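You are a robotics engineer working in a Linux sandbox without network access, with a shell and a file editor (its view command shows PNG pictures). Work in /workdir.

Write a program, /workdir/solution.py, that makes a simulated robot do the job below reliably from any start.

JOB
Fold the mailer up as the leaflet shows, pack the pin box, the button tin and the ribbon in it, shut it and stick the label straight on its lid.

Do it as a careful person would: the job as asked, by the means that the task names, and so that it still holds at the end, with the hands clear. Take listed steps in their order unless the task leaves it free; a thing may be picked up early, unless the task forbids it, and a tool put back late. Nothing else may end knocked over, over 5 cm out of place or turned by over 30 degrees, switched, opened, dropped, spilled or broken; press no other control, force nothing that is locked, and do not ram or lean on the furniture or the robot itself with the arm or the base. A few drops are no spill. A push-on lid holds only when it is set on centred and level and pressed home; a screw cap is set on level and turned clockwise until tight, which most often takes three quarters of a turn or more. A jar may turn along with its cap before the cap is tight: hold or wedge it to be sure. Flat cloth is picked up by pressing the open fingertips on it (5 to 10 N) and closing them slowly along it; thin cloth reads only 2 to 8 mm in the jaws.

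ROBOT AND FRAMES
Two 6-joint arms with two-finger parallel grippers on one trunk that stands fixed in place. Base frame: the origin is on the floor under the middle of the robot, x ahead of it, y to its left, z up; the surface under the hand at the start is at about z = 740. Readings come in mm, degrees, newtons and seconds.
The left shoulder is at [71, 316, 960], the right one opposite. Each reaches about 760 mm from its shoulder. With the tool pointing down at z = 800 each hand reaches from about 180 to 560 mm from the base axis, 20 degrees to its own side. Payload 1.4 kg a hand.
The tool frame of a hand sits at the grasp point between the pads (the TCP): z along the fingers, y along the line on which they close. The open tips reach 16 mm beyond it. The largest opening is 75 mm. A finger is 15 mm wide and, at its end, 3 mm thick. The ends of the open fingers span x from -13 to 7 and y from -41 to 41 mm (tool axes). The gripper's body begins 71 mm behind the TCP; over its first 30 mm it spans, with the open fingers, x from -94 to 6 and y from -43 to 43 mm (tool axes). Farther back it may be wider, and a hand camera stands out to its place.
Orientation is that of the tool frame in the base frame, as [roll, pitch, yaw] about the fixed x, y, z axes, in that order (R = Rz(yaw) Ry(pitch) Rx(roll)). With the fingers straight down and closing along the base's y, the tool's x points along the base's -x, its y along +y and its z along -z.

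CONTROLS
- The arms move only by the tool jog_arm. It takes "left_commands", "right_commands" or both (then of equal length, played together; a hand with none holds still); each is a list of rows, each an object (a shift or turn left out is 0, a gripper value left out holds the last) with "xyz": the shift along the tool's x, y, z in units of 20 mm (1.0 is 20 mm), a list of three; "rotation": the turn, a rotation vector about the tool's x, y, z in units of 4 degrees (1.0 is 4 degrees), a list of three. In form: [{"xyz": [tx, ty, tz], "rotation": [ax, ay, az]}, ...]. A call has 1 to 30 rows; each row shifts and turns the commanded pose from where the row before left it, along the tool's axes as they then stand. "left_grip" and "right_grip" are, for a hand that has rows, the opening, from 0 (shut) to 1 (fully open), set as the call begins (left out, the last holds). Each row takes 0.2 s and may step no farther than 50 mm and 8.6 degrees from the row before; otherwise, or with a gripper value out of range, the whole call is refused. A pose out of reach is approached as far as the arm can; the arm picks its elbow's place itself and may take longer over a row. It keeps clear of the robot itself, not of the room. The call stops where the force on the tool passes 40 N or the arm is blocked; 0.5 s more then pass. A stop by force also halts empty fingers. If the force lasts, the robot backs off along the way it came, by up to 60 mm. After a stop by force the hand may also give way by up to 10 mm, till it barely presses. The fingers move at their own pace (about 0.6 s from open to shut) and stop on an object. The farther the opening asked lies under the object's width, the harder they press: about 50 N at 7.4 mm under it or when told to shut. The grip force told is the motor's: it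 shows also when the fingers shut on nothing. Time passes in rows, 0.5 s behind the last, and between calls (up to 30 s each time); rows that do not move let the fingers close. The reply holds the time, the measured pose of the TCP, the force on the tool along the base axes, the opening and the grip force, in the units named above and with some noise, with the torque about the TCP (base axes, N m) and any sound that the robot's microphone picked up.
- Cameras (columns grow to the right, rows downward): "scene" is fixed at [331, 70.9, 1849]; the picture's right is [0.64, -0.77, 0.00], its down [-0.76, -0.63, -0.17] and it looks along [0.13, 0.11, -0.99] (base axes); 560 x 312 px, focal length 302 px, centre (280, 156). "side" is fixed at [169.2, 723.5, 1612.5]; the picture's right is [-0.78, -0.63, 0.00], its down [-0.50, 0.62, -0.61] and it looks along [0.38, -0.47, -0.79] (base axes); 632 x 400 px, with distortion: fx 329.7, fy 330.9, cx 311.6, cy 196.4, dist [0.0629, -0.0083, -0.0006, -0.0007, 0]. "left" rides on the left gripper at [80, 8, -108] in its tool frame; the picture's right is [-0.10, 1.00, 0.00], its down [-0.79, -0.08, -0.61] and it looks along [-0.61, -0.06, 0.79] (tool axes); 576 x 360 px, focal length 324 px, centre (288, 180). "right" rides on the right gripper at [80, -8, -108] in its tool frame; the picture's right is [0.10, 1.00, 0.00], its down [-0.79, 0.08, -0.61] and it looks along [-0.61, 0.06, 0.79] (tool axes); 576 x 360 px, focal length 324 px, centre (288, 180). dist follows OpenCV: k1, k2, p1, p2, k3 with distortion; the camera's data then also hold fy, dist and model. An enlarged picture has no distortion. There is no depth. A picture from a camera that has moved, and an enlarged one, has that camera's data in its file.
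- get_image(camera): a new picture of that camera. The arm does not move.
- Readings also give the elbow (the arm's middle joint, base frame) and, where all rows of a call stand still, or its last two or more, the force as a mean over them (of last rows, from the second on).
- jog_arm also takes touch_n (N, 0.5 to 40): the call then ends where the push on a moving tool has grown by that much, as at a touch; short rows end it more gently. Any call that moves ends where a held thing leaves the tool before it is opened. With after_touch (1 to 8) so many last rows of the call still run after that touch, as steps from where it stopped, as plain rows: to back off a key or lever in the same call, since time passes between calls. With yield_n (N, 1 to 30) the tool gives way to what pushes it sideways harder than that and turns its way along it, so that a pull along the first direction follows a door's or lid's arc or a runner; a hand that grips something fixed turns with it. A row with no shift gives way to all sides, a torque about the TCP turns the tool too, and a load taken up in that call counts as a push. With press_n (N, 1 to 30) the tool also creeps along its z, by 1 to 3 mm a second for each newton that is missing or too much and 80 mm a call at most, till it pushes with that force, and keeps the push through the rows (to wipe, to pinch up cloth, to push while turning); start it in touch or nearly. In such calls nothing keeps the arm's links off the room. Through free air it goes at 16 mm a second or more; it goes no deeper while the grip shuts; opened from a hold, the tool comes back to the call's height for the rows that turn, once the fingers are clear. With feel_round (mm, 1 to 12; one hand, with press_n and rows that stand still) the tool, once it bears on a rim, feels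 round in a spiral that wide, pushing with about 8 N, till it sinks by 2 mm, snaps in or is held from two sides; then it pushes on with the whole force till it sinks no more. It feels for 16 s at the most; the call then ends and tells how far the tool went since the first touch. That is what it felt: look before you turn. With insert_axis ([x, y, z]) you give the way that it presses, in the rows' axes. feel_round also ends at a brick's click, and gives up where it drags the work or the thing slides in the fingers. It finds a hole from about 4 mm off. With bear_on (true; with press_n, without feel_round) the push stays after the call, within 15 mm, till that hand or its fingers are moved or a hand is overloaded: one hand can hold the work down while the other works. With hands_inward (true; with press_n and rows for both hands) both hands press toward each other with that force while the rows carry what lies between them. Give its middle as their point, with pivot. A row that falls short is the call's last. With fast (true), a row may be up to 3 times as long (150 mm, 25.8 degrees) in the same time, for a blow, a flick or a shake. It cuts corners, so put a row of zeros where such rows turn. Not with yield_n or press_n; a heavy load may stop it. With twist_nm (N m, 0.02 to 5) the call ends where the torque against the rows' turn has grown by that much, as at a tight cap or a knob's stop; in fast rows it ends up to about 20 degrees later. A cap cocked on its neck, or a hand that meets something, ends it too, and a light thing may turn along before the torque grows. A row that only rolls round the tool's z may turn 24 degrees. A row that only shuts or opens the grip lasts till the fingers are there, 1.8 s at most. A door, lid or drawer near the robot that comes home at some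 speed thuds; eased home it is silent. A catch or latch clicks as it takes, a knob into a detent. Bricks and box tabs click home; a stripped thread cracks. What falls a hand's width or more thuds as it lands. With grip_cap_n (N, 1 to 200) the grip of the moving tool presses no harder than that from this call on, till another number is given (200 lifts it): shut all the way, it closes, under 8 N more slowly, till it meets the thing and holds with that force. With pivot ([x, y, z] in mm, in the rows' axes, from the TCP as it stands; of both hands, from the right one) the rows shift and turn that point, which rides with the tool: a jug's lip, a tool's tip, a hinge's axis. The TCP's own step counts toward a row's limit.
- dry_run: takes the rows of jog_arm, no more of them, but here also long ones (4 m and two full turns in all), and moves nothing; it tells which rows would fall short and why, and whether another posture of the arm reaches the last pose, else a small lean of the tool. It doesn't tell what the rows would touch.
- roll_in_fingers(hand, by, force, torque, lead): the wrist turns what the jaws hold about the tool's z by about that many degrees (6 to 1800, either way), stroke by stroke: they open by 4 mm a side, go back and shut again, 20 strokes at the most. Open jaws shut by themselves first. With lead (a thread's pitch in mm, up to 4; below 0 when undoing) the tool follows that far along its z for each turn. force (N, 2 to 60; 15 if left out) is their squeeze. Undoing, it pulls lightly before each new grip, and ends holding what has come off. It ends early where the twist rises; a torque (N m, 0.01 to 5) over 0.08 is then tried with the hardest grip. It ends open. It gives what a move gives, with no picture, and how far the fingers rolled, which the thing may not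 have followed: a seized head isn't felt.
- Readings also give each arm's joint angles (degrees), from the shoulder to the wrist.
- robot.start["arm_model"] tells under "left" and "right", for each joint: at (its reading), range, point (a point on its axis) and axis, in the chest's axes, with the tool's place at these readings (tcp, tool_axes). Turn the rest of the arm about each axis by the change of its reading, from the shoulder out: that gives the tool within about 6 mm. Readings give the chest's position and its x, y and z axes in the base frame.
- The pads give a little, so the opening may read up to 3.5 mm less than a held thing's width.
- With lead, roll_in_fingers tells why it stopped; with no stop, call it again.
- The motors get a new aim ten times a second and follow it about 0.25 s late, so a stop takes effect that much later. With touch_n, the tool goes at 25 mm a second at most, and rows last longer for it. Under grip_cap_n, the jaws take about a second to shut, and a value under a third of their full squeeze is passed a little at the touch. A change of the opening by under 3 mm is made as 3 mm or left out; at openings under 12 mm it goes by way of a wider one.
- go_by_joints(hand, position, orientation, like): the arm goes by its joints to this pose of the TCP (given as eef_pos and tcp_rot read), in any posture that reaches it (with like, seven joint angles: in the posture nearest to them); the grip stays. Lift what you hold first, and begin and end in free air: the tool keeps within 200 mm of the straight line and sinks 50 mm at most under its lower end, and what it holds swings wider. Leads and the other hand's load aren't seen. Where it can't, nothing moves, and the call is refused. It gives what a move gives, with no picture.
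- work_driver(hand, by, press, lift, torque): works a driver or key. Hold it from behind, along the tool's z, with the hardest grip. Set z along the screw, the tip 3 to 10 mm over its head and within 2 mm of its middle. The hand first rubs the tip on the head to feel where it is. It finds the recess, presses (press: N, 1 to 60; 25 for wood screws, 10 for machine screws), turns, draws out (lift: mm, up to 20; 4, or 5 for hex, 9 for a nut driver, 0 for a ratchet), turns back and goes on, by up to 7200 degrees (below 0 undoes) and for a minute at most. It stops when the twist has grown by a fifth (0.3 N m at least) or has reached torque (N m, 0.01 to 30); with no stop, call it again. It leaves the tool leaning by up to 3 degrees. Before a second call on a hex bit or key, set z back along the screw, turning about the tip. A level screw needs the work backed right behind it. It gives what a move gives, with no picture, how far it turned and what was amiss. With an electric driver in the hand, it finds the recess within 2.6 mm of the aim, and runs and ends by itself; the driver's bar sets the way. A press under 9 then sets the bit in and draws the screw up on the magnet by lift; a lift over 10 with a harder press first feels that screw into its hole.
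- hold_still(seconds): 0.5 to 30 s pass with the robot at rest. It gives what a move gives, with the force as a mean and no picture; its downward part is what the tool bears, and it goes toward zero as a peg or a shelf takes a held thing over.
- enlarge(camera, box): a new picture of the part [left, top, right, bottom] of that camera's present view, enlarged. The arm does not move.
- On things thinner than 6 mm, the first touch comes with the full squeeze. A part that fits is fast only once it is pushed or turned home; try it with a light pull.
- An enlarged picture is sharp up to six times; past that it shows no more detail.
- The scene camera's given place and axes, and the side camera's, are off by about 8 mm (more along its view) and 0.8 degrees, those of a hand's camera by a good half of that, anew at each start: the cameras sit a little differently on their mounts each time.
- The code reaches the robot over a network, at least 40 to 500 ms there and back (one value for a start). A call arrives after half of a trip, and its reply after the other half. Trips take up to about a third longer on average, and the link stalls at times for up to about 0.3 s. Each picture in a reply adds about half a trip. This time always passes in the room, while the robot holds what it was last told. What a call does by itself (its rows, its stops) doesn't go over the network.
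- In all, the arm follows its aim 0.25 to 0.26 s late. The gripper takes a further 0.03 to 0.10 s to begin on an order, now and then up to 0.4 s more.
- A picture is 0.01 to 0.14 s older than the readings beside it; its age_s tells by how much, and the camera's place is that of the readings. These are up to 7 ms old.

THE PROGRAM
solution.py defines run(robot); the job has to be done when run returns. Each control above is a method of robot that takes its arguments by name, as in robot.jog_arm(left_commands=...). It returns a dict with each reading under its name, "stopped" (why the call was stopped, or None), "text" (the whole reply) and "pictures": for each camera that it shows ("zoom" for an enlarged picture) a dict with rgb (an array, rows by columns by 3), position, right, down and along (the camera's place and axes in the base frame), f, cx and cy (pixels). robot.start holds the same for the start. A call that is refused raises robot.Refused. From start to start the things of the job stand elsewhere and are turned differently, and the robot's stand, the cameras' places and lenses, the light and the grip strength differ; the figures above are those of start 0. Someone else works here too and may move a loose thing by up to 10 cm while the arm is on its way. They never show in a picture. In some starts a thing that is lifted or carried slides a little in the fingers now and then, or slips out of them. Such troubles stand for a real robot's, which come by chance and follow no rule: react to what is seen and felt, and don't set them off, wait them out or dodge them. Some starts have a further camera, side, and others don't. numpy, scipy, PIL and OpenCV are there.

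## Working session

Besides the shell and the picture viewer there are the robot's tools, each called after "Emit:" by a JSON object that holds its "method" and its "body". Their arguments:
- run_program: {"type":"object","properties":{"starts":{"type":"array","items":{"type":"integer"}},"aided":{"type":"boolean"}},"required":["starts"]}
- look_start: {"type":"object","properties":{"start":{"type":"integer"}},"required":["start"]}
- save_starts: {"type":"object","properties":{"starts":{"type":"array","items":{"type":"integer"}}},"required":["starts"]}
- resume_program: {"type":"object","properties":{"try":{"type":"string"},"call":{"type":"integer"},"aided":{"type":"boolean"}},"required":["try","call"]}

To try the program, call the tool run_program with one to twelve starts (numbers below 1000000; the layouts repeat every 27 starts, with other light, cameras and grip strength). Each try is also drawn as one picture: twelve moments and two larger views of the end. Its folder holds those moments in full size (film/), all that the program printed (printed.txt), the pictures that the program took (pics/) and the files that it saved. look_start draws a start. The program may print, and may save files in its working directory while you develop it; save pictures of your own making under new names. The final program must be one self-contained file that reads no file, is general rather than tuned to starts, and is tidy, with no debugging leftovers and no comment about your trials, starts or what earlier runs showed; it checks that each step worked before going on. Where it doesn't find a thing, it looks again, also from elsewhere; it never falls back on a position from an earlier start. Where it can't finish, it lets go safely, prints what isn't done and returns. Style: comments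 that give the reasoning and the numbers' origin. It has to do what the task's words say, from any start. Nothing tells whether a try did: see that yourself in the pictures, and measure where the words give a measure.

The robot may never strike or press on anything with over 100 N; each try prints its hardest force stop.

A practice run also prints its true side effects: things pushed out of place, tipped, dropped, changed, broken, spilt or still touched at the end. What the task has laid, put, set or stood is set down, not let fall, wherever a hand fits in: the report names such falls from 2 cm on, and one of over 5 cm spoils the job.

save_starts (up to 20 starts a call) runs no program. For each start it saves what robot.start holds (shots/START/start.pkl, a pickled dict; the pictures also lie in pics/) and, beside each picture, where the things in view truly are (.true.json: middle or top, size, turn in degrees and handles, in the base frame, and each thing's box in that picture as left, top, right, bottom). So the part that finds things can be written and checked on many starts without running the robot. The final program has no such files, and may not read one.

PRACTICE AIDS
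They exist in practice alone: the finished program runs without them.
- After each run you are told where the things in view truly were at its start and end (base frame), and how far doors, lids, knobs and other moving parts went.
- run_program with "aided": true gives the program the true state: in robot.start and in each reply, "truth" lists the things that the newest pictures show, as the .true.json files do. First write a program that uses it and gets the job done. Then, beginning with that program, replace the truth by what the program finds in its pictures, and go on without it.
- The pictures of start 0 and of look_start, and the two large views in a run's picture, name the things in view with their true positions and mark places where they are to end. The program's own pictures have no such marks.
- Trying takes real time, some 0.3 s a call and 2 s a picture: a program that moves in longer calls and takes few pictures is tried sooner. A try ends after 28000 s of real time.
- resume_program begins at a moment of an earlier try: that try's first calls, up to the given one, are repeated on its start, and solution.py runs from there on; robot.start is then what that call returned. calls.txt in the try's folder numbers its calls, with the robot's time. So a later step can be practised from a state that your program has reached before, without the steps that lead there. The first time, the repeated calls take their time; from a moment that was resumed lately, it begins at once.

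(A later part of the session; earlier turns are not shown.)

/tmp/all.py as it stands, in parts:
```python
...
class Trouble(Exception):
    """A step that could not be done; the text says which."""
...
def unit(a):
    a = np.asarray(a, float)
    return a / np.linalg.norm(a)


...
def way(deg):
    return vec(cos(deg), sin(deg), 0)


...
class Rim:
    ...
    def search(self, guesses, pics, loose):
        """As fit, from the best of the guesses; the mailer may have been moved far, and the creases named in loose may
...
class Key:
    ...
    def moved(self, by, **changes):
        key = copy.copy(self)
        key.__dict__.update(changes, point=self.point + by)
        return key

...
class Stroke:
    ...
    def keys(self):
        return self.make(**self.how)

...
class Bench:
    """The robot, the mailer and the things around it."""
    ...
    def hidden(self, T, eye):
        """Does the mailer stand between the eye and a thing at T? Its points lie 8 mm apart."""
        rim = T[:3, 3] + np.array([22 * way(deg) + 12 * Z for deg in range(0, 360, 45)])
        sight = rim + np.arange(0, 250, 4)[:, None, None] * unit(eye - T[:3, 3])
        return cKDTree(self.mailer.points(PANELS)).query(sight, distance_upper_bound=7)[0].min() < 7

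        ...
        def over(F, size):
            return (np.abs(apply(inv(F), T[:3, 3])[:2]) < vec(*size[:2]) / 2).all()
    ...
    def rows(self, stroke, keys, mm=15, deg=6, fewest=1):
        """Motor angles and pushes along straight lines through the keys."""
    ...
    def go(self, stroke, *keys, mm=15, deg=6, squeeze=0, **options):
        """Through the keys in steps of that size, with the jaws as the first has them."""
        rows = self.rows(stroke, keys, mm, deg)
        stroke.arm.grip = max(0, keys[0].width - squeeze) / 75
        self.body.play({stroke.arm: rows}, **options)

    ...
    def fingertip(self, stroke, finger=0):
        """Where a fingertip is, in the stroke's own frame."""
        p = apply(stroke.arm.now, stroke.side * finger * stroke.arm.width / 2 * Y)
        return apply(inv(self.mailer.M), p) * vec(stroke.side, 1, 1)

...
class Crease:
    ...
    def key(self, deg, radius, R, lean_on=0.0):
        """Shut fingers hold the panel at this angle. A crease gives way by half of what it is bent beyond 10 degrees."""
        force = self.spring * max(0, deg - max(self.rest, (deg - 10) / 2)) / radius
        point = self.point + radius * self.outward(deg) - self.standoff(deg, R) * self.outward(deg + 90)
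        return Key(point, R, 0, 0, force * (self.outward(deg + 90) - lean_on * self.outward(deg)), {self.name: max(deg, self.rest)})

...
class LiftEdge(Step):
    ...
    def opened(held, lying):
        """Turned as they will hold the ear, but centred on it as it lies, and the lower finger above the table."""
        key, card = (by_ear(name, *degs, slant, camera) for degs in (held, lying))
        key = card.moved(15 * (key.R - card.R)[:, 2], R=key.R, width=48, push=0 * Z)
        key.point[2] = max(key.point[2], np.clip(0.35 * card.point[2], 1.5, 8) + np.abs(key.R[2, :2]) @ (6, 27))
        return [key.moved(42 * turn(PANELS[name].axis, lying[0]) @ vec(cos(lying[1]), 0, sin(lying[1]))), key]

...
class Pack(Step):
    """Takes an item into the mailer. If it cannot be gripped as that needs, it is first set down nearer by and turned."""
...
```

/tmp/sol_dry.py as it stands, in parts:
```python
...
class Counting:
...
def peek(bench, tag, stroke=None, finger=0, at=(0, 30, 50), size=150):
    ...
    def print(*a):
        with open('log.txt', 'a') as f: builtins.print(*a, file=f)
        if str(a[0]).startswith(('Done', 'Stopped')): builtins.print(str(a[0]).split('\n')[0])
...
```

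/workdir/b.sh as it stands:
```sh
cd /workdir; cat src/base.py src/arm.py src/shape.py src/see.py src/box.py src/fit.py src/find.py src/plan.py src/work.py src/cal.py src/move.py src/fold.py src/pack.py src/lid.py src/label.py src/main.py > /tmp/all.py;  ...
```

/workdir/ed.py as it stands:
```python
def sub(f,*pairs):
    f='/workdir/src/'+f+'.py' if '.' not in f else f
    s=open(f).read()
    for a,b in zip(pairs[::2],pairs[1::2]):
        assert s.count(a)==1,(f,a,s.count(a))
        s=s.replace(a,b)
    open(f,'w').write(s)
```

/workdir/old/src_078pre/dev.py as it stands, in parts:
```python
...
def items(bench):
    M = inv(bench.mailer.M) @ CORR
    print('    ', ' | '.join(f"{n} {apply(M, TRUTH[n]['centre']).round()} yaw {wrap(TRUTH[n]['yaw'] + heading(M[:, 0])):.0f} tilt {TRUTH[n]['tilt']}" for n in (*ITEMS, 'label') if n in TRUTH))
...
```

```bash
cd /workdir && PYTHONPATH=. python3 - <<'EOF'
from ed import sub
sub('pack', """    return [key.moved(out), key.moved(0.6 * out), key.moved(0.25 * out), key] + [key.moved(t * out, width=key.width + 6) for t in (0, 0.5, 1)]
""", """    opened = key.moved(0, width=key.width + 6)
    return [key.moved(t * out) for t in (1, 0.6, 0.25, 0)] + [opened, opened.moved(24 * unit(out)), opened.moved(0.6 * out), opened.moved(out)]
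""", """        bench.go(put, *[keys[3].moved(-2 * Z, push=-1.5 * Z)] * 2, mm=6, squeeze=75)
        peek(bench, f'down {keys[3].point}', put) #dev
        bench.go(put, *[keys[4].moved(-2 * Z, push=-1.5 * Z)] * 3, *keys[5:])
""", """        down = keys[3].moved(-2 * Z, push=-1.5 * Z)
        # Opened fingers can wedge between the walls and another item, and lift it all. So they close again just over the thing,
        # which frees them and tells whether it has stayed behind.
        for wider in (6, 3, 3):
            bench.go(put, down, down, mm=6, squeeze=75)
            peek(bench, f'down {keys[3].point}', put) #dev
            bench.go(put, *[down.moved(0, width=down.width + wider)] * 4, keys[5])
            bench.go(put, *[keys[5]] * 4, squeeze=18)
            if put.arm.width < down.width - 8:
                return bench.go(put, *keys[6:], squeeze=18)
        bench.go(put, down, down, mm=6, squeeze=75)
        raise Trouble(f'the {self.name} does not come out of the jaws')
""")
EOF
X='[lr][fb]e|[LR][OTI]|F|B' ./lf 098_start550 "== pack the pin box #0" "== fold the right lid" | cut -c1-150 | head -70
```

```text
== pack the pin box #0 call 712
 (715) button tin left 0.55 at [519 235 748] by [0 -1 0 ] err [1 -1] -0.0
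 (717) pin box scene 0.72 at [596 224 748] by [0 0 0] err [0 -0] 0.4
 (718) ribbon scene 0.81 at [672 211 748] by [0 0 0] err [-0 -0] 0.0
 * staged left 1 {turned: 270, tilt: 18} card:4
 * staged left 1 {spot: [-235, 19, 0], toward: -140} 
 (725) pin box left 0.82 at [598 223 748] by [1 2 0 ] err [2 -1] 0.4
 [748] down [-234 18 3] tip [-234 14 4] w 55 f [0 1 -4]: | M -0 -0 0 @ [440 81]
 <754> 0.51 at [440 81] -75 |
 (757) button tin left 0.55 at [519 236 748] by [0 0 0 ] err [1 -1] -0.0
 (759) ribbon scene 0.81 at [672 211 748] by [0 0 0] err [-0 -0] 0.0
 (760) pin box scene 0.64 at [395 312 740] by [1 -2 0 ] err [0 0] -0.3
== pack the pin box #1 call 760
 * 2 left 1 {place: [51, -1], tilt: 0, roll: 0} card:3
 * 0 left 1 {turned: 0, tilt: 34} 
 (766) pin box left 0.80 at [397 315 740] by [-3 0 0 ] err [2 3] -0.3
 [790] down [49 0 12] tip [48 -4 12] w 35 f [1 2 -5 ]: | M 1 0 0 @ [440 81]
 <796> 0.44 at [441 82] -75 |
 (799) button tin left 0.55 at [519 236 748] by [0 -0 0 ] err [1 -1] -0.0
 (801) ribbon scene 0.81 at [672 211 748] by [0 0 0] err [-0 -0] 0.0
 (804) pin box left 0.59 at [444 29 743] by [8 1 -1 ] err [-0 -3] -0.6
== pack the pin box #2 call 804
 * 3 left 1 {tilt: 0, roll: 0} card:2
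 * 3 right 1 {v: -20, toward: -24, tilt: 45} 
 [819] holds [88 -20 66] tip [89 -19 67] w 0 f [0 -0 -8 ]: | M -0 -0 -0 @ [441 82]
 <835> 0.42 at [441 83] -75 |
 (838) button tin left 0.56 at [519 235 748] by [-0 -0 0 ] err [0 -2 ] -0.0
 (840) ribbon scene 0.81 at [672 211 748] by [0 0 0] err [-0 -0] 0.0
 (843) pin box left 0.61 at [453 33 743] by [-0 -0 2 ] err [-1 -2] -0.5
== pack the button tin #0 call 844
 * 2 left 1 {place: [-2, 19], tilt: 0, roll: 0} things:5 card:5
 * 1 left 1 {turned: 105, tilt: 43} card:5
 (852) button tin left 0.71 at [521 231 748] by [2 -3 0 ] err [3 -5] -0.0
 [876] down [-2 21 9] tip [-2 18 9] w 44 f [0 1 -3]: | M 1 1 -0 @ [441 83]
 <882> 0.49 at [443 82] -75 |
 (883) ribbon scene 0.81 at [672 211 748] by [0 0 0] err [-0 -0] 0.0
 (886) button tin left 0.65 at [452 86 743] by [-3 6 0 ] err [-0 -2] -0.0
 (889) pin box left 0.61 at [455 32 743] by [0 0 0 ] err [-0 -3] -0.5
== pack the ribbon #0 call 890
 * 17 left 1 {place: [-46, -11], tilt: 0, roll: 0} things:-5 card:0
 * 1 left 1 {turned: 150, tilt: 36} 
 (898) ribbon left 0.13 at [676 210 748] by [4 -0 0 ] err [3 -1] 0.0
 (898) ribbon left 0.82 at [677 209 748] by [5 -1 0 ] err [4 -2] 0.0
 [918] down [-45 -10 12] tip [-43 -13 22] w 47 f [-0 2 -6]: | M -0 -1 0 @ [443 82]
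 <924> 0.46 at [442 82] -75 |
 (927) ribbon left 0.65 at [415 119 743] by [-5 0 0 ] err [-0 -1] 0.0
 (930) button tin left 0.65 at [458 82 743] by [-4 -7 0 ] err [0 -3] -0.0
 (933) pin box left 0.61 at [455 32 743] by [0 -0 0 ] err [-0 -3] -0.3
== pack the ribbon #1 call 933
 * 2 right 1 {tilt: 5, roll: 0} card:4
 * 2 left -1 {v: -20, toward: -24, tilt: 45} 
 [942] holds [88 -20 66] tip [86 -16 68] w 0 f [0 -0 -7]: | M -0 -0 -0 @ [442 82]
 <959> 0.46 at [442 82] -75 |
 (962) button tin left 0.64 at [457 83 743] by [1 1 0 ] err [-1 -2] -0.0
 (965) pin box left 0.61 at [455 33 743] by [0 -0 0 ] err [-0 -3 ] -0.2
 (968) ribbon left 0.65 at [425 128 743] by [3 1 0 ] err [0 1 ] 0.0
== fold the right lid wing #0 call 969
```

```bash
cd /workdir && PYTHONPATH=. python3 - <<'EOF'
from ed import sub
sub('pack', """            bench.go(put, *[down.moved(0, width=down.width + wider)] * 4, keys[5])
            bench.go(put, *[keys[5]] * 4, squeeze=18)
""", """            over = keys[5].moved(max(0, bench.fingertip(put)[2] - keys[3].point[2]) * Z)
            bench.go(put, *[down.moved(0, width=down.width + wider)] * 4, over)
            bench.go(put, *[over] * 4, squeeze=18)
            peek(bench, f'over {over.point}', put) #dev
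""")
EOF
X='[lr][fb]e|[LR][OTI]|F|B' ./lf 098_start549 "== pack the ribbon #0" "== fold the right lid" | cut -c1-150 | head -30; head -12 runs/098_start551/log.txt | cut -c1-170; cat src/cal.py
```

```text
== pack the ribbon #0 call 911
 * 20 left 1 {place: [-5, 19], tilt: 0, roll: 0} things:5 card:7
 * 0 left 1 {turned: 120, tilt: 31} 
 (916) ribbon left 0.21 at [421 440 748] by [7 -15 0 ] err [37 -12] 0.0
 (916) ribbon left 0.47 at [415 454 748] by [1 -1 0 ] err [31 2] 0.0
 TROUBLE the ribbon was moved @do>last_look seen = bench.last_look(self.name, arm, T)
 <922> 0.47 at [455 247] -70 | rw=-4
 (923) ribbon scene 0.03 at [409 455 748] by [-4 -0 0 ] err [25 2] 0.0
 (923) ribbon scene 0.44 at [413 473 748] by [0 18 0 ] err [30 21] 0.0
 (925) ribbon scene 0.83 at [383 452 748] by [-0 -3 0 ] err [0 -0] 0.0
 (926) ribbon scene 0.84 at [383 452 748] by [0 0 0] err [0 -0] 0.0
 (929) button tin left 0.67 at [463 254 743] by [0 0 0 ] err [0 -0] -0.0
 (932) pin box left 0.67 at [464 197 743] by [0 -0 0 ] err [-0 0 ] -0.2
 (933) ribbon scene 0.84 at [383 452 748] by [0 0 0] err [0 -0] 0.0
 (934) board scene 0.27 at [333 431 740] by [-4 10 0] err [-4 -6] -0.2
== pack the ribbon #0 call 934
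 * 20 left 1 {place: [-46, -11], tilt: 0, roll: 3} things:-6 card:1
 * 0 left 1 {turned: 120, tilt: 31} 
 (942) ribbon left 0.73 at [383 451 748] by [0 -1 0 ] err [0 -1] 0.0
 [965] down [-45 -10 11] tip [-44 -10 11] w 47 f [-0 0 -1]: | M -0 -1 0 @ [455 247]
 <971> 0.44 at [454 246] -70 | rw=-4
 (974) ribbon left 0.71 at [428 285 743] by [-1 1 0 ] err [0 1] 0.0
 (977) button tin left 0.67 at [470 252 743] by [6 6 0 ] err [0 -0] -0.0
 (980) pin box left 0.67 at [462 195 743] by [-1 -0 0 ] err [-1 -1] -0.2
== pack the pin box #0 call 981
 * 2 left 1 {tilt: 0, roll: 0} card:3
 * 2 right 1 {v: -20, toward: -24, tilt: 45} 
 [996] holds [88 -20 66] tip [88 -19 67] w 0 f [0 -0 -7]: rw=-5 | M -0 -0 -0 @ [454 246]
 <1009> 0.43 at [454 246] -71 | rw=-4
 (1012) button tin left 0.67 at [470 255 743] by [-3 1 0 ] err [0 2] -0.0
   (14) left hand out of reach, approached as far as the arm can: row 18 (row 18: the arm would meet the other arm; short by 4.0 mm and 1.0 degrees)
   (18) left hand out of reach, approached as far as the arm can: row 23 (row 23: the arm would meet the other arm; short by 6.0 mm and 2.0 degrees)
calibrated True [412.4 108.3] -66.2 1.1
scene 0.9 [ -0.1   1.6 -18.9] corr [-7.8 14.   0. ] 2.21
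  (72) label scene 0.87 at [606. -43. 815.] by [ 0.5 -0.5 -0.7] err [ 0.7 -0.8] -0.9
  (73) label scene 0.87 at [607. -43. 815.] by [0.  0.5 0. ] err [ 1.1 -0.5] -0.9
  (75) button tin scene 0.14 at [434.  52. 743.] by [-3.7  0.5  0. ] err [ -44.5 -392.5] -0.0
  (76) button tin scene 0.18 at [484. 446. 748.] by [3.7 1.2 0. ] err [5.3 1.6] 0.0
  (81) button tin scene 0.23 at [383. 134. 743.] by [ 1.3 -1.9  0. ] err [ -96.2 -309.7] -0.0
  (82) button tin scene 0.25 at [383. 134. 743.] by [13.2  4.5  0. ] err [ -95.7 -310.2] -0.0
  (83) button tin scene 0.25 at [383. 134. 743.] by [13.   4.8  0. ] err [ -95.5 -309.9] -0.0
  (84) button tin scene 0.64 at [480. 444. 748.] by [-0.7 -0.5  0. ] err [ 0.9 -0.1] 0.0


# ---------------------------------------------------------------------------------------------- getting ready

def view_postures(bench, arm, count=9):
    """Postures in which the hand's camera shows much of the blank's outline, with the joints as unlike as can be."""
    rng, found, M, space = np.random.default_rng(0), [], bench.mailer.M, bench.space(bench.mailer)
    for _ in range(5000):
        T = pose(apply(M, rng.uniform([-130, -110, 105], [130, 110, 180])), lean(*rng.uniform(0, [360, 48, 360])))
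        eye, sight = apply(T, LENS), T[:3, :3] @ vec(-0.45, 0, 0.89)
        hit = apply(inv(M), eye + sight * (TABLE - eye[2]) / sight[2])
        if sight[2] < -0.6 and np.hypot(hit[0], hit[1] - 40) < 100 and eye[2] > TABLE + 215 and len(found) < 80:
            q, left = arm.solve(T)
            # With the elbow bent by less than this, the views are up to a centimetre off what the others tell.
            if left < 0.5 and q[2] > 48 and arm.room(q) > 6 and min(space.margins(Shape(arm, q, 75)).values()) > 12:
                found.append(q)
    if len(found) < count:
        raise Trouble(f'the {arm.name} hand cannot get a view of the blank')
    qs, chosen = np.array(found) / vec(15, 15, 25, 20, 20, 60), [0]
    while len(chosen) < count:
        chosen.append(np.argmax(np.linalg.norm(qs[:, None] - qs[chosen], axis=2).min(1)))
    return sorted((found[i] for i in chosen), key=lambda q: q[5])


def find_blank(bench, blank):
    """The flat blank, the table and the leaflet, as the scene camera has them."""
    for camera in bench.viewpoints():
        if camera == 'scene':
            pic = bench.body.look(camera)
            M, share = blank.find(pic)
            if share > 0.65:
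                bench.table, foot = table_and_leaflet(pic, M)
                bench.wall = next(y for y in range(-900, 0, 10) if y >= bench.wall or bench.on_top(450, y) and bench.on_top(550, y))
                if foot is not None:
                    bench.things['leaflet'] = Thing(foot @ pose(10 * Y, turn(X, -25)), (520, 10, 330), 16)
                return M
    raise Trouble('the flat mailer is nowhere to be seen')


def calibrate(bench):
    """The readings are degrees off, the scene camera by centimetres. The flat blank is a known target for both."""
    body, blank = bench.body, Blank()
    bench.mailer = Mailer(find_blank(bench, blank))
    for _ in range(3):
        bench.rest(*body.arms)
        bench.mailer, views = Mailer(find_blank(bench, blank)), {arm: [] for arm in body.arms}
        for arm in body.arms:
            for q in view_postures(bench, arm):
                with contextlib.suppress(Trouble):
                    bench.travel(arm, q, 75)
                    body.wait()
                    views[arm].append(body.look(arm.name))
            bench.rest(arm)
        unmoved = np.dot(gap(bench.mailer.M, find_blank(bench, blank)), (1, 3)) < 8
        M, errors, misfit = adjust(blank, views, bench.mailer.M)
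        print('calibrated', unmoved, M[:2, 3].round(1), round(heading(M[:, 0]), 1), round(misfit, 2)) #dev
        if unmoved and misfit < 2.5:
            break
    else:
        raise Trouble('the views of the flat mailer do not agree')
    for arm, e in zip(views, errors):
        arm.offset, arm.mount, arm.base = arm.corrected(e)
    pic = body.close_up('scene', bench.mailer.points(PANELS))
    bench.mailer, pic.doubts = Mailer(M), vec(8, 8, 16, 1, 1, 1)
    _, _, (body.overhead,) = RIM.fit(bench.mailer, np.full(len(PANELS) + 3, 1e-3), [pic])
    calibrated(bench, pic, _) #dev
    find_blank(bench, blank)


def find_label(bench, likely=None):
    """The label's pose, with y toward the end that is still on the feeder: the free one faces the worker."""
    T = bench.find('label', likely)
    T = T @ pose(0 * Z, turn(Z, 180 * (T[0, 1] < 0)))
    bench.things.update(label=Thing(T, SIZES['label']), feeder=Thing(T @ pose(vec(0, 47, -SIZES['feeder'][2])), SIZES['feeder']))
    bench.wall = min(bench.wall, bench.where('feeder')[1, 3] - 210)         # it has elbow room on either side
    return T


def find_items(bench, names=ITEMS, **likely):
    """Those in likely have been handled and must be found. One that was only seen before may be hidden by now."""
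    for name in sorted(names, key=lambda name: (name in bench.packed, name in likely, name)):
        needed = name in likely or bench.where(name) is None
        with contextlib.suppress(*[Trouble] * (not needed)):
            bench.note_item(name, bench.find(name, likely.get(name, bench.where(name)), needed))


def find_board(bench):
    """It lies under the row of items."""
    a, b = max(itertools.combinations([bench.things[name].T[:3, 3] for name in ITEMS], 2), key=lambda pair: np.linalg.norm(pair[0] - pair[1]))
    outline = Outline('board', bench.body.look('scene'), on_table(*(a + b)[:2] / 2, heading(b - a) + 90))
    x, score = outline.refine(np.zeros(3), 50, 30)
    inspected(bench, 'board', 'scene', outline, x, score) #dev
    bench.things['board'] = Thing(outline.placed(x * (score > outline.surely - EXPECTED)), SIZES['board'], 4)


def look_around(bench):
    """Someone may have moved what is still on the table, or the mailer may have pushed it."""
    find_items(bench, ITEMS.keys() & bench.things)
    with contextlib.suppress(Trouble):
        bench.uncover(bench.where('board')[:3, 3])
        T = bench.inspect('board', 'scene', bench.where('board'), 40, 25)
        if T is not None:
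            bench.things['board'] = Thing(T, SIZES['board'], 4)


def get_ready(bench):
    calibrate(bench)
    find_label(bench)
    find_items(bench)
    find_board(bench)
    for name in ITEMS:
        bench.note_item(name, bench.standing(name, bench.where(name)))
    feet = [thing.points[thing.points[:, 2] < TABLE + 15, :2] for thing in bench.things.values()]
    bench.ground, bench.table = TABLE, cv2.convexHull(np.float32(np.vstack([bench.table[:, 0]] + feet)))
```

```bash
cd /workdir && python3 - <<'EOF'
import glob,re
n=0
for f in sorted(glob.glob('/workdir/runs/0[89]*/log.txt')):
    step=''
    for l in open(f):
        if l.startswith('=='): step=l[3:l.index('#')]; n+=step.startswith('pack')
        elif (step.startswith(('pack','lay')) and re.search('held thing|slipped|thud|missed the (pin|but|rib|lab)',l)) or 'thud' in l and l.startswith('   (') or 'was moved' in l and 'TROUBLE' in l and int(f.split('/')[-2][:3])>=93: print(f.split('/')[-2], step, l.strip()[:90])
print(n)
EOF
```

```text
090_start299 pack the button tin  TROUBLE the jaws missed the button tin @do self.do(*strokes_of(direct(arm)), put)
090_start299 pack the button tin  TROUBLE the jaws missed the button tin @do self.do(*strokes_of(direct(arm)), put)
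090_start306 pack the button tin  TROUBLE the jaws missed the button tin @do self.do(*strokes_of(direct(arm)), put)
090_start306 pack the button tin  TROUBLE the jaws missed the button tin @do self.do(*strokes_of(direct(arm)), put)
090_start316 pack the button tin  TROUBLE the jaws missed the button tin @do self.do(*strokes_of(direct(arm)), put)
090_start316 pack the button tin  TROUBLE the jaws missed the button tin @do self.do(*strokes_of(direct(arm)), put)
090_start322 pack the button tin  TROUBLE the jaws missed the button tin @do self.do(*strokes_of(direct(arm)), put)
093_start319 pack the pin box  TROUBLE the pin box was moved @do self.do(*strokes_of(direct(arm, bench)), put)
093_start319 pack the ribbon  TROUBLE the ribbon was moved @do return self.do(*staged[1:])
093_start319 pack the ribbon  TROUBLE the ribbon was moved @do return self.do(*staged[1:])
093_start319 pack the ribbon  TROUBLE the ribbon was moved @do return self.do(*staged[1:])
093_start319 pack the ribbon  TROUBLE the ribbon was moved @do return self.do(*staged[1:])
093_start319 pack the ribbon  TROUBLE the ribbon was moved @do return self.do(*staged[1:])
093_start319 pack the ribbon  TROUBLE the ribbon was moved @do return self.do(*staged[1:])
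093_start319 pack the ribbon  TROUBLE the ribbon was moved @do return self.do(*staged[1:])
093_start319 pack the ribbon  TROUBLE the ribbon was moved @do return self.do(*staged[1:])
093_start319 pack the ribbon  TROUBLE the ribbon was moved @do return self.do(*staged[1:])
094_start319 pack the ribbon  TROUBLE the ribbon was moved @do>last_look seen = bench.last_look(self.name, arm, T)
094_start405 pack the ribbon  TROUBLE the ribbon was moved @do>last_look seen = bench.last_look(self.name, arm, T)
094_start406 pack the pin box  TROUBLE the pin box was moved @do>last_look seen = bench.last_look(self.name, arm, T)
094_start412 pack the pin box  TROUBLE the pin box was moved @do>last_look seen = bench.last_look(self.name, arm, T)
098_start348 pack the ribbon  (1170) heard: thud, thud
098_start348 pack the pin box  [1262] held [ 55.   49.  147.5] tip [ 52.9  49.7 149.3] w 2.3 f [ 0.8  0.2 -0.9]: F=90 B=9
098_start348 pack the pin box  [1283] held [ 55.  -49.   40.5] tip [ 55.7 -50.   39. ] w 2.5 f [ 0.6  0.1 -0. ]: F=90 B=9
098_start348 pack the pin box  [1302] holds [ 88.9 -20.   66.1] tip [ 90.5 -19.1  66.5] w 0.0 f [-0.5  0.2 -8.2]: F=90 B=
098_start348 pack the ribbon  [1339] holds [ 88.9 -20.   66.1] tip [ 87.8 -21.2  67.1] w 0.0 f [ 0.2  0.1 -7.9]: F=90 B=
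098_start348 lay the label on the lid  [1595] down tip [  0.1 -25.9  68.3] w 0.2 f [-0.3  0.9 -0.6]: F=89 B=91 LID=91 T=88 rfe=89
098_start549 pack the ribbon  TROUBLE the ribbon was moved @do>last_look seen = bench.last_look(self.name, arm, T)
267
```

```bash
cd /workdir && cat > exp.py <<'EOF'
STOP = 17
RESUME='098_start348/k15.pkl'
_puts = Pack.puts_in_mailer
Pack.puts_in_mailer = lambda self, arm: [s for s in _puts(self, arm) if s.how['place'][1] > 10]
EOF
sh b.sh; cat src/find.py
```

```text
# ---------------------------------------------------------------------------------------------- seeing the other things

ITEMS = {'pin box': (56, 36, 16), 'button tin': (45, 45, 16), 'ribbon': (48, 48, 16)}
SIZES = {**ITEMS, 'label': (55, 80, 0), 'board': (100, 230, 8), 'feeder': (120, 110, 75)}
# What each thing has more of than its surroundings, from the logarithms of red, green and blue: these keep their
# differences in light and shadow. The clipping leaves out the wood's own yellow and the card's blue.
MARKS = {'pin box': lambda r, g, b: np.maximum((r + g) / 2 - b, 0.5),
         'button tin': lambda r, g, b: np.maximum(b - g, 0.05),
         'ribbon': lambda r, g, b: np.minimum(r, b),
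         'label': lambda r, g, b: np.minimum(r, b),
         'board': lambda r, g, b: b - r,
         'anything packed': lambda r, g, b: np.maximum(r, (r + b) / 2) - g,     # under the lamp, glare bleaches their colours
         'any change': lambda *rgb: rgb - 0.7 * np.mean(rgb, axis=0)}
# The share of its outline that stands out in a close-up of each; grain and shadows on the wood pass for pale things most.
SURELY = {'pin box': 0.52, 'button tin': 0.52, 'ribbon': 0.67, 'label': 0.7, 'board': 0.4, 'anything packed': 0.54, 'any change': 0.88}
EXPECTED = 0.1          # so much less will do where the thing was expected


def on_card(T):
    return np.isclose(T[2, 3], TABLE + CARD)


class Outline:
    """Finds a thing of known size that stands on the plane of the frame F, by the contrast across its outline."""

    def __init__(self, name, pic, F, look=None):
        look = look or ('anything packed' if on_card(F) else name)
        self.pic, self.F, self.size, self.marks = pic, F, vec(*SIZES[name]), np.array(MARKS[look](*pic.logs), ndmin=3)
        self.round, self.surely = self.size[0] == self.size[1], SURELY[look]
        self.wall = self.size[2] * (on_card(F) or name not in ('ribbon', 'board'))      # the others have their mark on their sides too
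        if self.round:
            self.out = np.array([way(deg) for deg in range(0, 360, 9)])
            self.points = self.out * self.size / 2
        else:
            self.out = np.repeat([X, Y, -X, -Y], 10, axis=0)
            self.points = (self.out + cross(self.out, Z) * np.tile(np.linspace(-0.85, 0.85, 10), 4)[:, None]) * self.size / 2

    def shown(self, pts):
        px = self.pic.pixels(apply(self.F, pts)) - 0.5
        return np.array([ndimage.map_coordinates(mark, [px[..., 1], px[..., 0]], order=1, mode='nearest') for mark in self.marks])

    def scores(self, poses, step):
        """For each x, y, yaw: the share of the outline that stands out over this step (mm)."""
        c, s = (f(poses[:, 2])[:, None, None] for f in (cos, sin))
        pts, out = (c * a - s * cross(a, Z) for a in (self.points, self.out))
        pts = pts + poses[:, None] * vec(1, 1, 0) + self.size[2] * Z
        pts -= self.wall * Z * (((apply(inv(self.F), self.pic.T[:3, 3]) - pts) * out).sum(2, keepdims=True) > 0)
        contrast = self.shown(pts - step * out) - self.shown(pts + step * out)
        contrast = contrast[0] if len(contrast) == 1 else 10 * (contrast ** 2).sum(0)
        return (contrast / (np.abs(contrast) + 0.15)).mean(1)

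    def refine(self, x, reach, sway=90):
        """The best x, y, yaw within reach (mm) and sway (degrees) of x, and its score."""
        for step in (5, 2.5, 1.2, 0.5):
            turned = np.degrees(2 * step / self.size.max())
            grid = [by * np.arange(-np.ceil(far / by), np.ceil(far / by) + 1) for far, by in ((reach, step), (reach, step), (sway * (not self.round), turned))]
            poses = x + np.array(list(itertools.product(*grid)))
            x, reach, sway = poses[self.scores(poses, max(step, 1.5)).argmax()], 1.5 * step, 1.5 * turned
        return x, self.scores(x[None], 3)[0]

    def candidates(self, *reach, count=3):
        """Likely poses within reach (along x and y) of the frame's origin, the best first."""
        poses = np.array(list(itertools.product(*[np.arange(-far, far + 1, 7.0) for far in reach], [0])))
        scores = np.max([self.scores(poses + yaw * Z, 9) for yaw in ([0] if self.round else (0, 45, 90, 135))], axis=0)
        found = []
        for _ in range(3 * count):
            best = poses[scores.argmax()]
            scores[np.linalg.norm(poses - best, axis=1) < 40] = -9
            found.append(self.refine(best, 10))
        return [x for x, score in sorted(found, key=lambda pair: -pair[1])[:count] if score > self.surely / 3.5]

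    def placed(self, x):
        return self.F @ pose(x * vec(1, 1, 0), turn(Z, x[2]))


def largest(mask):
    _, parts, stats, _ = cv2.connectedComponentsWithStats(np.uint8(mask))
    return np.uint8(parts == 1 + np.argmax(np.r_[stats[1:, 4], 0]))


def table_and_leaflet(pic, M):
    """The corners of the table as far as it shows, and the foot of the leaflet, which leans back behind the blank."""
    r, g, b = pic.logs
    card, k = largest(pic.tealness()[0] > 0.2), np.ones((3, 3), np.uint8)
    beside = (cv2.dilate(card, k, iterations=8) > cv2.dilate(card, k, iterations=2)) & (r - b > 0.3)
    warm, bright = np.median((r - b)[beside]), np.median(g[beside])
    wood = cv2.morphologyEx(np.uint8((r - b > warm - 0.2) & (g > bright - 0.3)), cv2.MORPH_OPEN, k)
    flat = pic.on_level(np.dstack(np.meshgrid(*map(np.arange, pic.size))) + 0.5, TABLE)
    table = cv2.convexHull(np.float32(flat[largest(wood | cv2.dilate(card, k, iterations=2)) > 0][:, :2]))
    paper = (r - b < warm - 0.17) & (r > g - 0.06) & (g > bright - 0.25) & (flat[..., 0] > M[0, 3] + 100) & (np.abs(flat[..., 1] - M[1, 3]) < 600)
    sheet = flat[largest(cv2.morphologyEx(np.uint8(paper), cv2.MORPH_OPEN, k)) > 0]
    if len(sheet) < 500:
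        return table, None
    corners = cv2.approxPolyDP(cv2.convexHull(np.float32(sheet[:, :2])), 9, True)[:, 0]
    feet = [on_table(*(a + c) / 2, heading(c - a)) for a, c in zip(corners, np.roll(corners, -1, 0)) if a[1] - c[1] > 200]
    return table, min(feet, key=lambda T: T[0, 3], default=None)
```

Emit:
{"method": "resume_program", "body": {"try": "098_start348", "call": 1139, "aided": true}}

```text
start 348: the program ran to its end; ended at 2399 s after 101 calls; force stops 0; side effects: none; picture: runs/101_start348/film.png
truly, at the start (base frame, mm): mailer middle [293.0, 13.0, 741.0], turned -67.0 degrees; pin box middle [345.0, 350.0, 756.0], turned -89.0 degrees; mailer inside top [297.0, 14.0, 743.0], turned -67.0 degrees; button tin middle [267.0, 356.0, 756.0], turned -107.0 degrees; ribbon middle [422.0, 343.0, 756.0], turned -75.0 degrees; label middle [438.0, -186.0, 815.0], turned -95.0 degrees; parts board middle [345.0, 350.0, 744.0], turned -95.0 degrees; mailer front wall middle [221.0, -18.0, 741.0], turned to 0.0 degrees (shut 90.0, open 0.0); mailer right front ear middle [265.0, -120.0, 741.0], turned to -0.0 degrees (shut 90.0, open 0.0); mailer right outer wall middle [342.0, -102.0, 741.0], turned to -0.0 degrees (shut 90.0, open 0.0); mailer left inner wall middle [219.0, 188.0, 741.0], turned to -0.0 degrees (shut 90.0, open 0.0); mailer left lid wing middle [398.0, 170.0, 741.0], turned to 0.0 degrees (shut 90.0, open 0.0); mailer back wall middle [367.0, 44.0, 741.0], turned to -0.0 degrees (shut 90.0, open 0.0); mailer left back ear middle [322.0, 146.0, 741.0], turned to 0.0 degrees (shut 90.0, open 0.0); mailer right wall top middle [355.0, -133.0, 741.0], turned to -0.0 degrees (shut 90.0, open 0.0); mailer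 left wall top middle [232.0, 158.0, 741.0], turned to -0.0 degrees (shut 90.0, open 0.0)
truly, at the end (base frame, mm): mailer middle [392.0, 51.0, 741.0], turned -100.0 degrees; pin box middle [381.0, 4.0, 751.0], turned 163.0 degrees; mailer inside top [396.0, 50.0, 743.0], turned -100.0 degrees; button tin middle [413.0, 49.0, 751.0], turned 166.0 degrees; ribbon middle [409.0, 52.0, 767.0], turned 3.0 degrees; label middle [438.0, -186.0, 815.0], turned -95.0 degrees; parts board middle [344.0, 350.0, 744.0], turned -95.0 degrees; mailer left lid wing middle [459.0, 145.0, 850.0], turned to 1.2 degrees (shut 90.0, open 0.0); mailer left wall top middle [408.0, 140.0, 803.0], turned to 80.3 degrees (shut 90.0, open 0.0); label feeder middle [481.0, -189.0, 777.0], turned -95.0 degrees; mailer left front ear middle [380.0, 145.0, 771.0], turned to 89.4 degrees (shut 90.0, open 0.0); mailer left outer wall middle [408.0, 143.0, 772.0], turned to 89.6 degrees (shut 90.0, open 0.0); mailer left inner wall middle [407.0, 136.0, 774.0], turned to 98.9 degrees (shut 90.0, open 0.0); mailer right lid wing middle [406.0, -32.0, 850.0], turned to 96.3 degrees (shut 90.0, open 0.0); mailer right wall top middle [377.0, -38.0, 803.0], turned to 79.3 degrees (shut 90.0, open 0.0); mailer tuck flap middle [443.0, 42.0, 924.0], turned to -0.1 degrees (shut 90.0, open 0.0)
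truly, parts that move: mailer front wall turns from 90 (shut) to 0 (open) degrees: 0 at the start, 0 to 89.9 on the way, 89.9 at the end; mailer right front ear turns from 90 (shut) to 0 (open) degrees: -0 at the start, -0 to 89.4 on the way, 89.4 at the end; mailer right outer wall turns from 90 (shut) to 0 (open) degrees: -0 at the start, -0 to 89.6 on the way, 89.6 at the end; mailer left inner wall turns from 90 (shut) to 0 (open) degrees: -0 at the start, -0 to 98.9 on the way, 98.9 at the end; mailer left lid wing turns from 90 (shut) to 0 (open) degrees: 0 at the start, 0 to 1.2 on the way, 1.2 at the end; mailer back wall turns from 90 (shut) to 0 (open) degrees: -0 at the start, -0 to 89.7 on the way, 89.7 at the end; mailer left back ear turns from 90 (shut) to 0 (open) degrees: 0 at the start, 0 to 89.4 on the way, 89.4 at the end; mailer right wall top turns from 90 (shut) to 0 (open) degrees: -0 at the start, -0 to 79.4 on the way, 79.3 at the end
Done: the mailer is folded, packed, shut and labelled.
```

```bash
cd /workdir && ./rl 101 | sed 's/ @.*//; s/F=[0-9]* B=[0-9]* //; s/[LR][TI]=[0-9()]* //g' | cut -c1-150; cat src/lid.py
```

```text
== pack the ribbon #0 call 1140 real 1 cpu 0
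 * 20.9 left 1 {place: [-2, 19], tilt: 0, roll: 0} things:6 card:7
 * 0.0 left 1 {turned: 90, tilt: 31} 
 (1148) ribbon left 0.75 at [418. 344. 748.] by [ 0.8 -1.8 0. ] err [ 1.8 -3.1] 0.0
 <1161> 0.42 at [391. 54.] -100 err -0.3 0.2 -0.1 
 [1175] down [-2. 21.1 25.3] tip [-2.1 19.3 25.7] w 47.1 f [ 0.4 2.3 -3.7]: | M 0.2 -0.3 0.1
 [1178] over [-1.9 13.8 48.6] tip [-3.6 9.6 46. ] w 35.2 f [ 0.1 0.4 -0.7]: | M 0.2 -0.4 0.0
 <1184> 0.35 at [391. 54.] -100 err -0.2 0.4 -0.1 | LI=100
 (1192) button tin left 0.40 at [406. 57. 743.] by [-1.8 1.2 0. ] err [-6.1 5.5] -0.0
 (1197) button tin right 0.38 at [407. 57. 743.] by [-2.1 2.6 0. ] err [-4.7 5.9] -0.0
 (1202) pin box left 0.66 at [379. 7. 743.] by [-1.2 -2.2 0. ] err [-0.3 0.7] 0.0
== fold the right lid wing #0 call 1203 real 97 cpu 10
 * 1.3 right 1 {first: 0, last: -25, tilt: 52, roll: 0} 
 * 1.3 left -1 {u: 55, slant: 35} 
 <1207> 0.39 at [391. 54.] -100 err -0.4 0.3 -0.1 
 [1216] held [ 55. 49. 147.5] tip [ 55.5 49.4 148.7] w 2.3 f [-0.2 0. -7.5]: | M 0.1 -1.6 0.6
 [1229] 2 est 156 tip [ 49.5 28.9 113.1] w 0.0 f [-0.1 0.9 1.2]: B=90 rw=162 | M 0.4 -2.4 0.5
 <1239> 0.36 at [390. 54.] -100 err -0.2 0.7 -0.2 | rw=97
Done: the mailer is folded, packed, shut and labelled.


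# ---------------------------------------------------------------------------------------------- shutting

class FoldWing(Step):
    """Shut fingers sweep a wing in. It has to stay within a few degrees of square, or it lands on the side wall or
    on the contents; its crease has no stop, so the last degrees are made in small steps."""
    NAME = 'right lid wing'

    def __init__(self, bench, arm):
        super().__init__(bench, f'fold the {arm.name} lid wing')
        self.arm, self.loose, self.most = arm, [on_side(self.NAME, arm.side)], 154

    def done(self):
        return self.bench.angle(self.NAME, self.arm.side) > 87 - self.made

    def plan(self, bench):
        lid = np.clip(bench.angle('lid'), 0, 20)
        held = bench.supposing(angles={'lid': lid})
        crease = Crease(held.mailer, self.NAME, self.arm.side, 157, depth=10)

        def make(first, last, tilt, roll):
            def at(deg, radius, share=0):
                toward = np.interp(deg, [0, self.most], [first, last])
                key = crease.key(deg, radius, lean(toward, tilt, toward + roll))
                return key.moved(0, push=share * key.push)
            behind = at(crease.rest, 40).moved(-16 * crease.outward(crease.rest + 90))
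            sweep = [at(deg, 41, 0.45) for deg in np.linspace(crease.rest, self.most - 6, 8)]
            home = [at(deg, radius).moved(0, angles={self.NAME: max(deg, 92)}) for deg, radius in ((125, 40), (95, 41), (65, 46))]
            return [behind.back(45), behind] + sweep + home + [home[-1].back(45)]

        strokes = variants([self.arm], make, [self.NAME], first=around(0, 10, 1, 1), last=around(-25, 10, 2, 1), tilt=around(60, 8, 2, 1), roll=around(0, 30, 3, 0))
        return held.plan_pair(strokes, lambda arm: by_lid(bench, arm, lid, 7))

    def do(self, stroke, holder):
        bench, keys = self.bench, stroke.keys
        with bench.gripped(holder):
            bench.approach(stroke)
            bench.poise(stroke, keys[1])
            bench.go(stroke, *keys[2:10], mm=10)
            self.most += 4
            Crease(bench.mailer, self.NAME, stroke.side, 157, depth=10).urge(bench, stroke, keys[9], self.most)
            bench.go(stroke, *keys[10:], mm=10)
            bench.expect({self.NAME: 93}, stroke.side)


class FoldFlap(Step):
    """The jaws turn the flap forward. The hand can go no lower than level, so the lid is bent back meanwhile."""
    loose = ('tuck flap', 'lid')

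    def done(self):
        return self.bench.angle('tuck flap') > 62 - 3 * self.made

    def plan(self, bench):
        def make(u, slant, most):
            turned = [by_flap(u, 226, slant, -0.28 * deg, deg).moved(0, push=vec(0, 1, -2) * deg / 55) for deg in np.linspace(rest, most, 7)[1:]]
            first, last = by_flap(u, 226, slant, bench.angle('lid'), rest), by_flap(u, 226, slant, 0, stays(most))
            opened = [key.moved(0, width=30) for key in (first, last)]
            return [opened[0].back(55), opened[0], first] + turned + [last, opened[1], opened[1].back(50)]

        rest = bench.angle('tuck flap')
        strokes = variants(bench.body.arms, make, ['tuck flap'], u=around(10, 15, 0, 2), slant=around(8, 12, 0, 3), most=around(116, 8, 2, 0, 3))
        return bench.plan_pair(strokes, on_side_wall)

    def do(self, stroke, holder):
        bench, keys = self.bench, stroke.keys
        with bench.pressed(holder):
            bench.approach(stroke)
            bench.poise(stroke, keys[1])
            bench.pinch(stroke, keys[2])
            bench.go(stroke, *keys[3:9], squeeze=CARD)
            bench.body.wait(SETTING)
            peek(bench, f'{keys[8].point}', stroke) #dev
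            bench.go(stroke, keys[9], squeeze=CARD)
            bench.go(stroke, keys[10], *keys[10:])
            bench.expect(keys[-1].angles)


def astride(lid, flap, u, pitch, out=35):
    """One fingertip lies on the lid, 22 mm from the flap's crease, and the other that far out on the flap."""
    A, B = lid_frame(lid), lid_frame(lid, flap)
    a, b = apply(A, (u, 183, 0)), apply(B, (u, 205 + out, 0))
    roll = turn(X, max(-8, heading((a - b)[1:])))
    R = roll @ lean(0, pitch, 0)
    push = np.clip(lid / 20, 0, 2) * A[:3, 2] + max(0, flap - 70) / 20 * B[:3, 2]
    return Key(b + 6 * sin(pitch) * roll[:, 2], R, np.linalg.norm(a - b), finger_toward(R, -roll[:, 1]), push, {'lid': lid, 'tuck flap': flap})


def on_lid(lid, u, pitch, force):
    """The jaws are level, and the rear fingertip presses on the lid."""
    F, R = lid_frame(lid), lean(0, pitch, 0)
    return Key(apply(F, (u, 183, 0)) + 6 * sin(pitch) * Z, R, 40, finger_toward(R, Y), force * F[:3, 2], {'lid': lid, 'tuck flap': 180 - lid})


class Shut(Step):
    """One finger brings the lid down while the other bends the flap in. The flap clears the front wall only when it is
    bent to 107 degrees, and reaches that wall with the lid at 57. A lid that is not tucked in springs up again."""
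    loose, others, flush = ['lid'], [{'lid': lid, 'tuck flap': 72} for lid in (0, 25, 50)], False

    def done(self):
        return self.flush and self.bench.angle('lid') > 84

    def plan(self, bench):
        lid, flap = bench.angle('lid'), bench.angle('tuck flap')

        def make(**how):
            above = astride(lid, flap, out=28, **how).moved(8 * Z, push=0 * Z, width=62)
            keys = [above.moved(vec(0, -25, 50)), above, astride(max(lid, 8), 82, out=32, **how).moved(0, width=62)]
            steps = (20, 88), (32, 90), (44, 92), (45, 102), (46, 112), (47, 122), (55, 122), (63, 122)
            keys += [astride(max(lid, deg), bent, **how) for deg, bent in steps]
            home = [on_lid(max(lid, deg), force=force, **how) for deg, force in ((70, 3), (80, 4), (90, 5), (90, 14))]
            return (keys if lid < 65 else [home[0].back(45), home[0].back(8)]) + home + [home[-1].moved(z * Z, push=0 * Z) for z in (0, 45)]

        strokes = variants(bench.body.arms, make, ['tuck flap', 'front wall', 'lid'], u=around(0, 20, 0, 2), pitch=around(30, 8, 2, 2))
        return bench.plan_pair(strokes, on_side_wall)

    def do(self, stroke, holder):
        bench, keys = self.bench, stroke.keys
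        with bench.pressed(holder):
            bench.approach(stroke)
            bench.poise(stroke, keys[1])
            bench.go(stroke, keys[2], mm=8)
            if not bench.insist(stroke, *keys[3:-6], grip_cap_n=10):
                raise Trouble('the lid met something on its way down')
            for key in keys[-6:-2]:
                bench.go(stroke, key, mm=8)
            # A flap or wing that stood on the contents would leave the fingertip 9 mm higher.
            self.flush = bench.fingertip(stroke, key.finger)[2] < key.point[2] + 4.5
            peek(bench, f'{key.point} {key.push}', stroke, key.finger) #dev
            bench.go(stroke, *keys[-2:], mm=8)
            bench.expect({'lid': 90, 'tuck flap': 90})
```

```bash
cd /workdir && grep -A12 "<1184>" runs/101_start348/log.txt | cut -c1-150; sed -n '/<1184>/,$p' runs/101_start348/log.txt | wc -l; awk 'NR>=44 && NR<=66' runs/101_start348/calls.txt | tr '\n' ';'; tail -60 runs/101_start348/calls.txt | head -24 | tr '\n' ';'
```

```text
  <1184> 0.35 at [391.  54.] -100 err -0.2 0.4 -0.1 | F=90 B=90 rfe=90 lfe=90 rbe=90 lbe=90 RO=90 LO=90 RT=80 LT=80 RI=100 LI=100
  (1188) ribbon scene 0.64 at [412.  55. 743.] by [2.  0.5 0. ] err [ 4.7 -0.5] 0.0
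  (1192) button tin left 0.40 at [406.  57. 743.] by [-1.8  1.2  0. ] err [-6.1  5.5] -0.0
  (1197) button tin right 0.38 at [407.  57. 743.] by [-2.1  2.6  0. ] err [-4.7  5.9] -0.0
  (1202) pin box left 0.66 at [379.   7. 743.] by [-1.2 -2.2  0. ] err [-0.3  0.7] 0.0
SAVED k16 call 1203
== fold the right lid wing #0 call 1203 real 97 cpu 10
  * 1.3 right 1 {first: 0, last: -25, tilt: 52, roll: 0} 
  * 1.3 left -1 {u: 55, slant: 35} 
  <1207> 0.39 at [391.  54.] -100 err -0.4 0.3 -0.1 
  [1216] held [ 55.   49.  147.5] tip [ 55.5  49.4 148.7] w 2.3 f [-0.2  0.  -7.5]: F=90 B=90 lfe=89 LO=90 LT=80 LI=99 | M 0.1 -1.6 0.6 @ [391.  54.] 
  [1229] 2 est 156 tip [ 49.5  28.9 113.1] w 0.0 f [-0.1  0.9  1.2]: B=90 rbe=89 RO=90 RT=79 LT=80 RI=100 rw=162 | M 0.4 -2.4 0.5 @ [391.  54.] heard:
  <1239> 0.36 at [390.  54.] -100 err -0.2 0.7 -0.2 | F=90 B=90 rfe=90 lfe=90 rbe=90 lbe=90 RO=90 LO=90 RT=80 LT=80 RI=100 LI=100 rw=97
15
44 88.1 s hold_still;45 88.2 s get_image;46 92.3 s jog_arm;47 93.4 s hold_still;48 93.5 s get_image;49 96.4 s jog_arm;50 97.5 s hold_still;51 97.7 s get_image;52 100.2 s jog_arm;53 101.3 s hold_still;54 101.4 s get_image;55 103.7 s jog_arm;56 104.8 s hold_still;57 104.9 s get_image;58 107.2 s jog_arm;59 108.3 s hold_still;60 108.4 s get_image;61 115.2 s jog_arm;62 117.6 s jog_arm;63 117.7 s get_image;64 120.2 s enlarge;65 120.5 s get_image;66 121.0 s get_image;1181 2283.0 s jog_arm;1182 2283.2 s enlarge;1183 2283.4 s enlarge;1184 2283.6 s enlarge;1185 2293.2 s jog_arm;1186 2298.5 s jog_arm;1187 2299.6 s hold_still;1188 2299.7 s enlarge;1189 2305.2 s jog_arm;1190 2308.5 s jog_arm;1191 2309.6 s hold_still;1192 2309.7 s enlarge;1193 2309.9 s get_image;1194 2316.1 s jog_arm;1195 2322.4 s jog_arm;1196 2323.6 s hold_still;1197 2323.7 s enlarge;1198 2323.8 s get_image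;1199 2330.0 s jog_arm;1200 2336.5 s jog_arm;1201 2337.7 s hold_still;1202 2337.8 s enlarge;1203 2339.0 s hold_still;1204 2343.4 s jog_arm;
```

```bash
cd /workdir && PYTHONPATH=. python3 - <<'EOF'
from ed import sub
sub('work', "    def hidden(self, T, eye):", "    def hidden(self, T, eye, radius=22):", "np.array([22 * way(deg) + 12 * Z", "np.array([radius * way(deg) + 12 * Z",
"""        for dx, dy, dz in itertools.product((-30, 20, -80, -140, 60), (0, -60, 60), (330, 280)):
""", """        for radius, dx, dy, dz in itertools.product((22, 14), (-30, 20, -80, -140, 60), (0, -60, 60), (330, 280)):
""", "not self.hidden(T, camera[:3, 3]) and", "not self.hidden(T, camera[:3, 3], radius) and",
'''"""Bring the hand's camera nearly over T. False if it finds no clear view."""''', '''"""Bring the hand's camera nearly over T. False if it finds no clear view even of the thing's middle."""''')
EOF
cat > exp.py <<'EOF'
STOP = 16
RESUME='098_start348/k15.pkl'
DROPS = [0.45, 0.8]
_travel = Bench.travel
def travel(self, arm, q, width, load=0, blocked=()):
    if load and DROPS:
        share, play = DROPS.pop(0), self.body.play
        def slip(paths, **o):
            (arm, rows), = paths.items(); n = int(share * len(rows))
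            play({arm: rows[:n]}); arm.grip = 0.8; play({arm: [rows[n]] * 4}); arm.grip = 0; peek(self, 'dropped', size=300); play({arm: rows[n:] + rows[-1:] * 6})
        self.body.play = slip
        try: return _travel(self, arm, q, width, load, blocked)
        finally: del self.body.play
    _travel(self, arm, q, width, load, blocked)
Bench.travel = travel
EOF
sh b.sh
```

```text
(no output)
```

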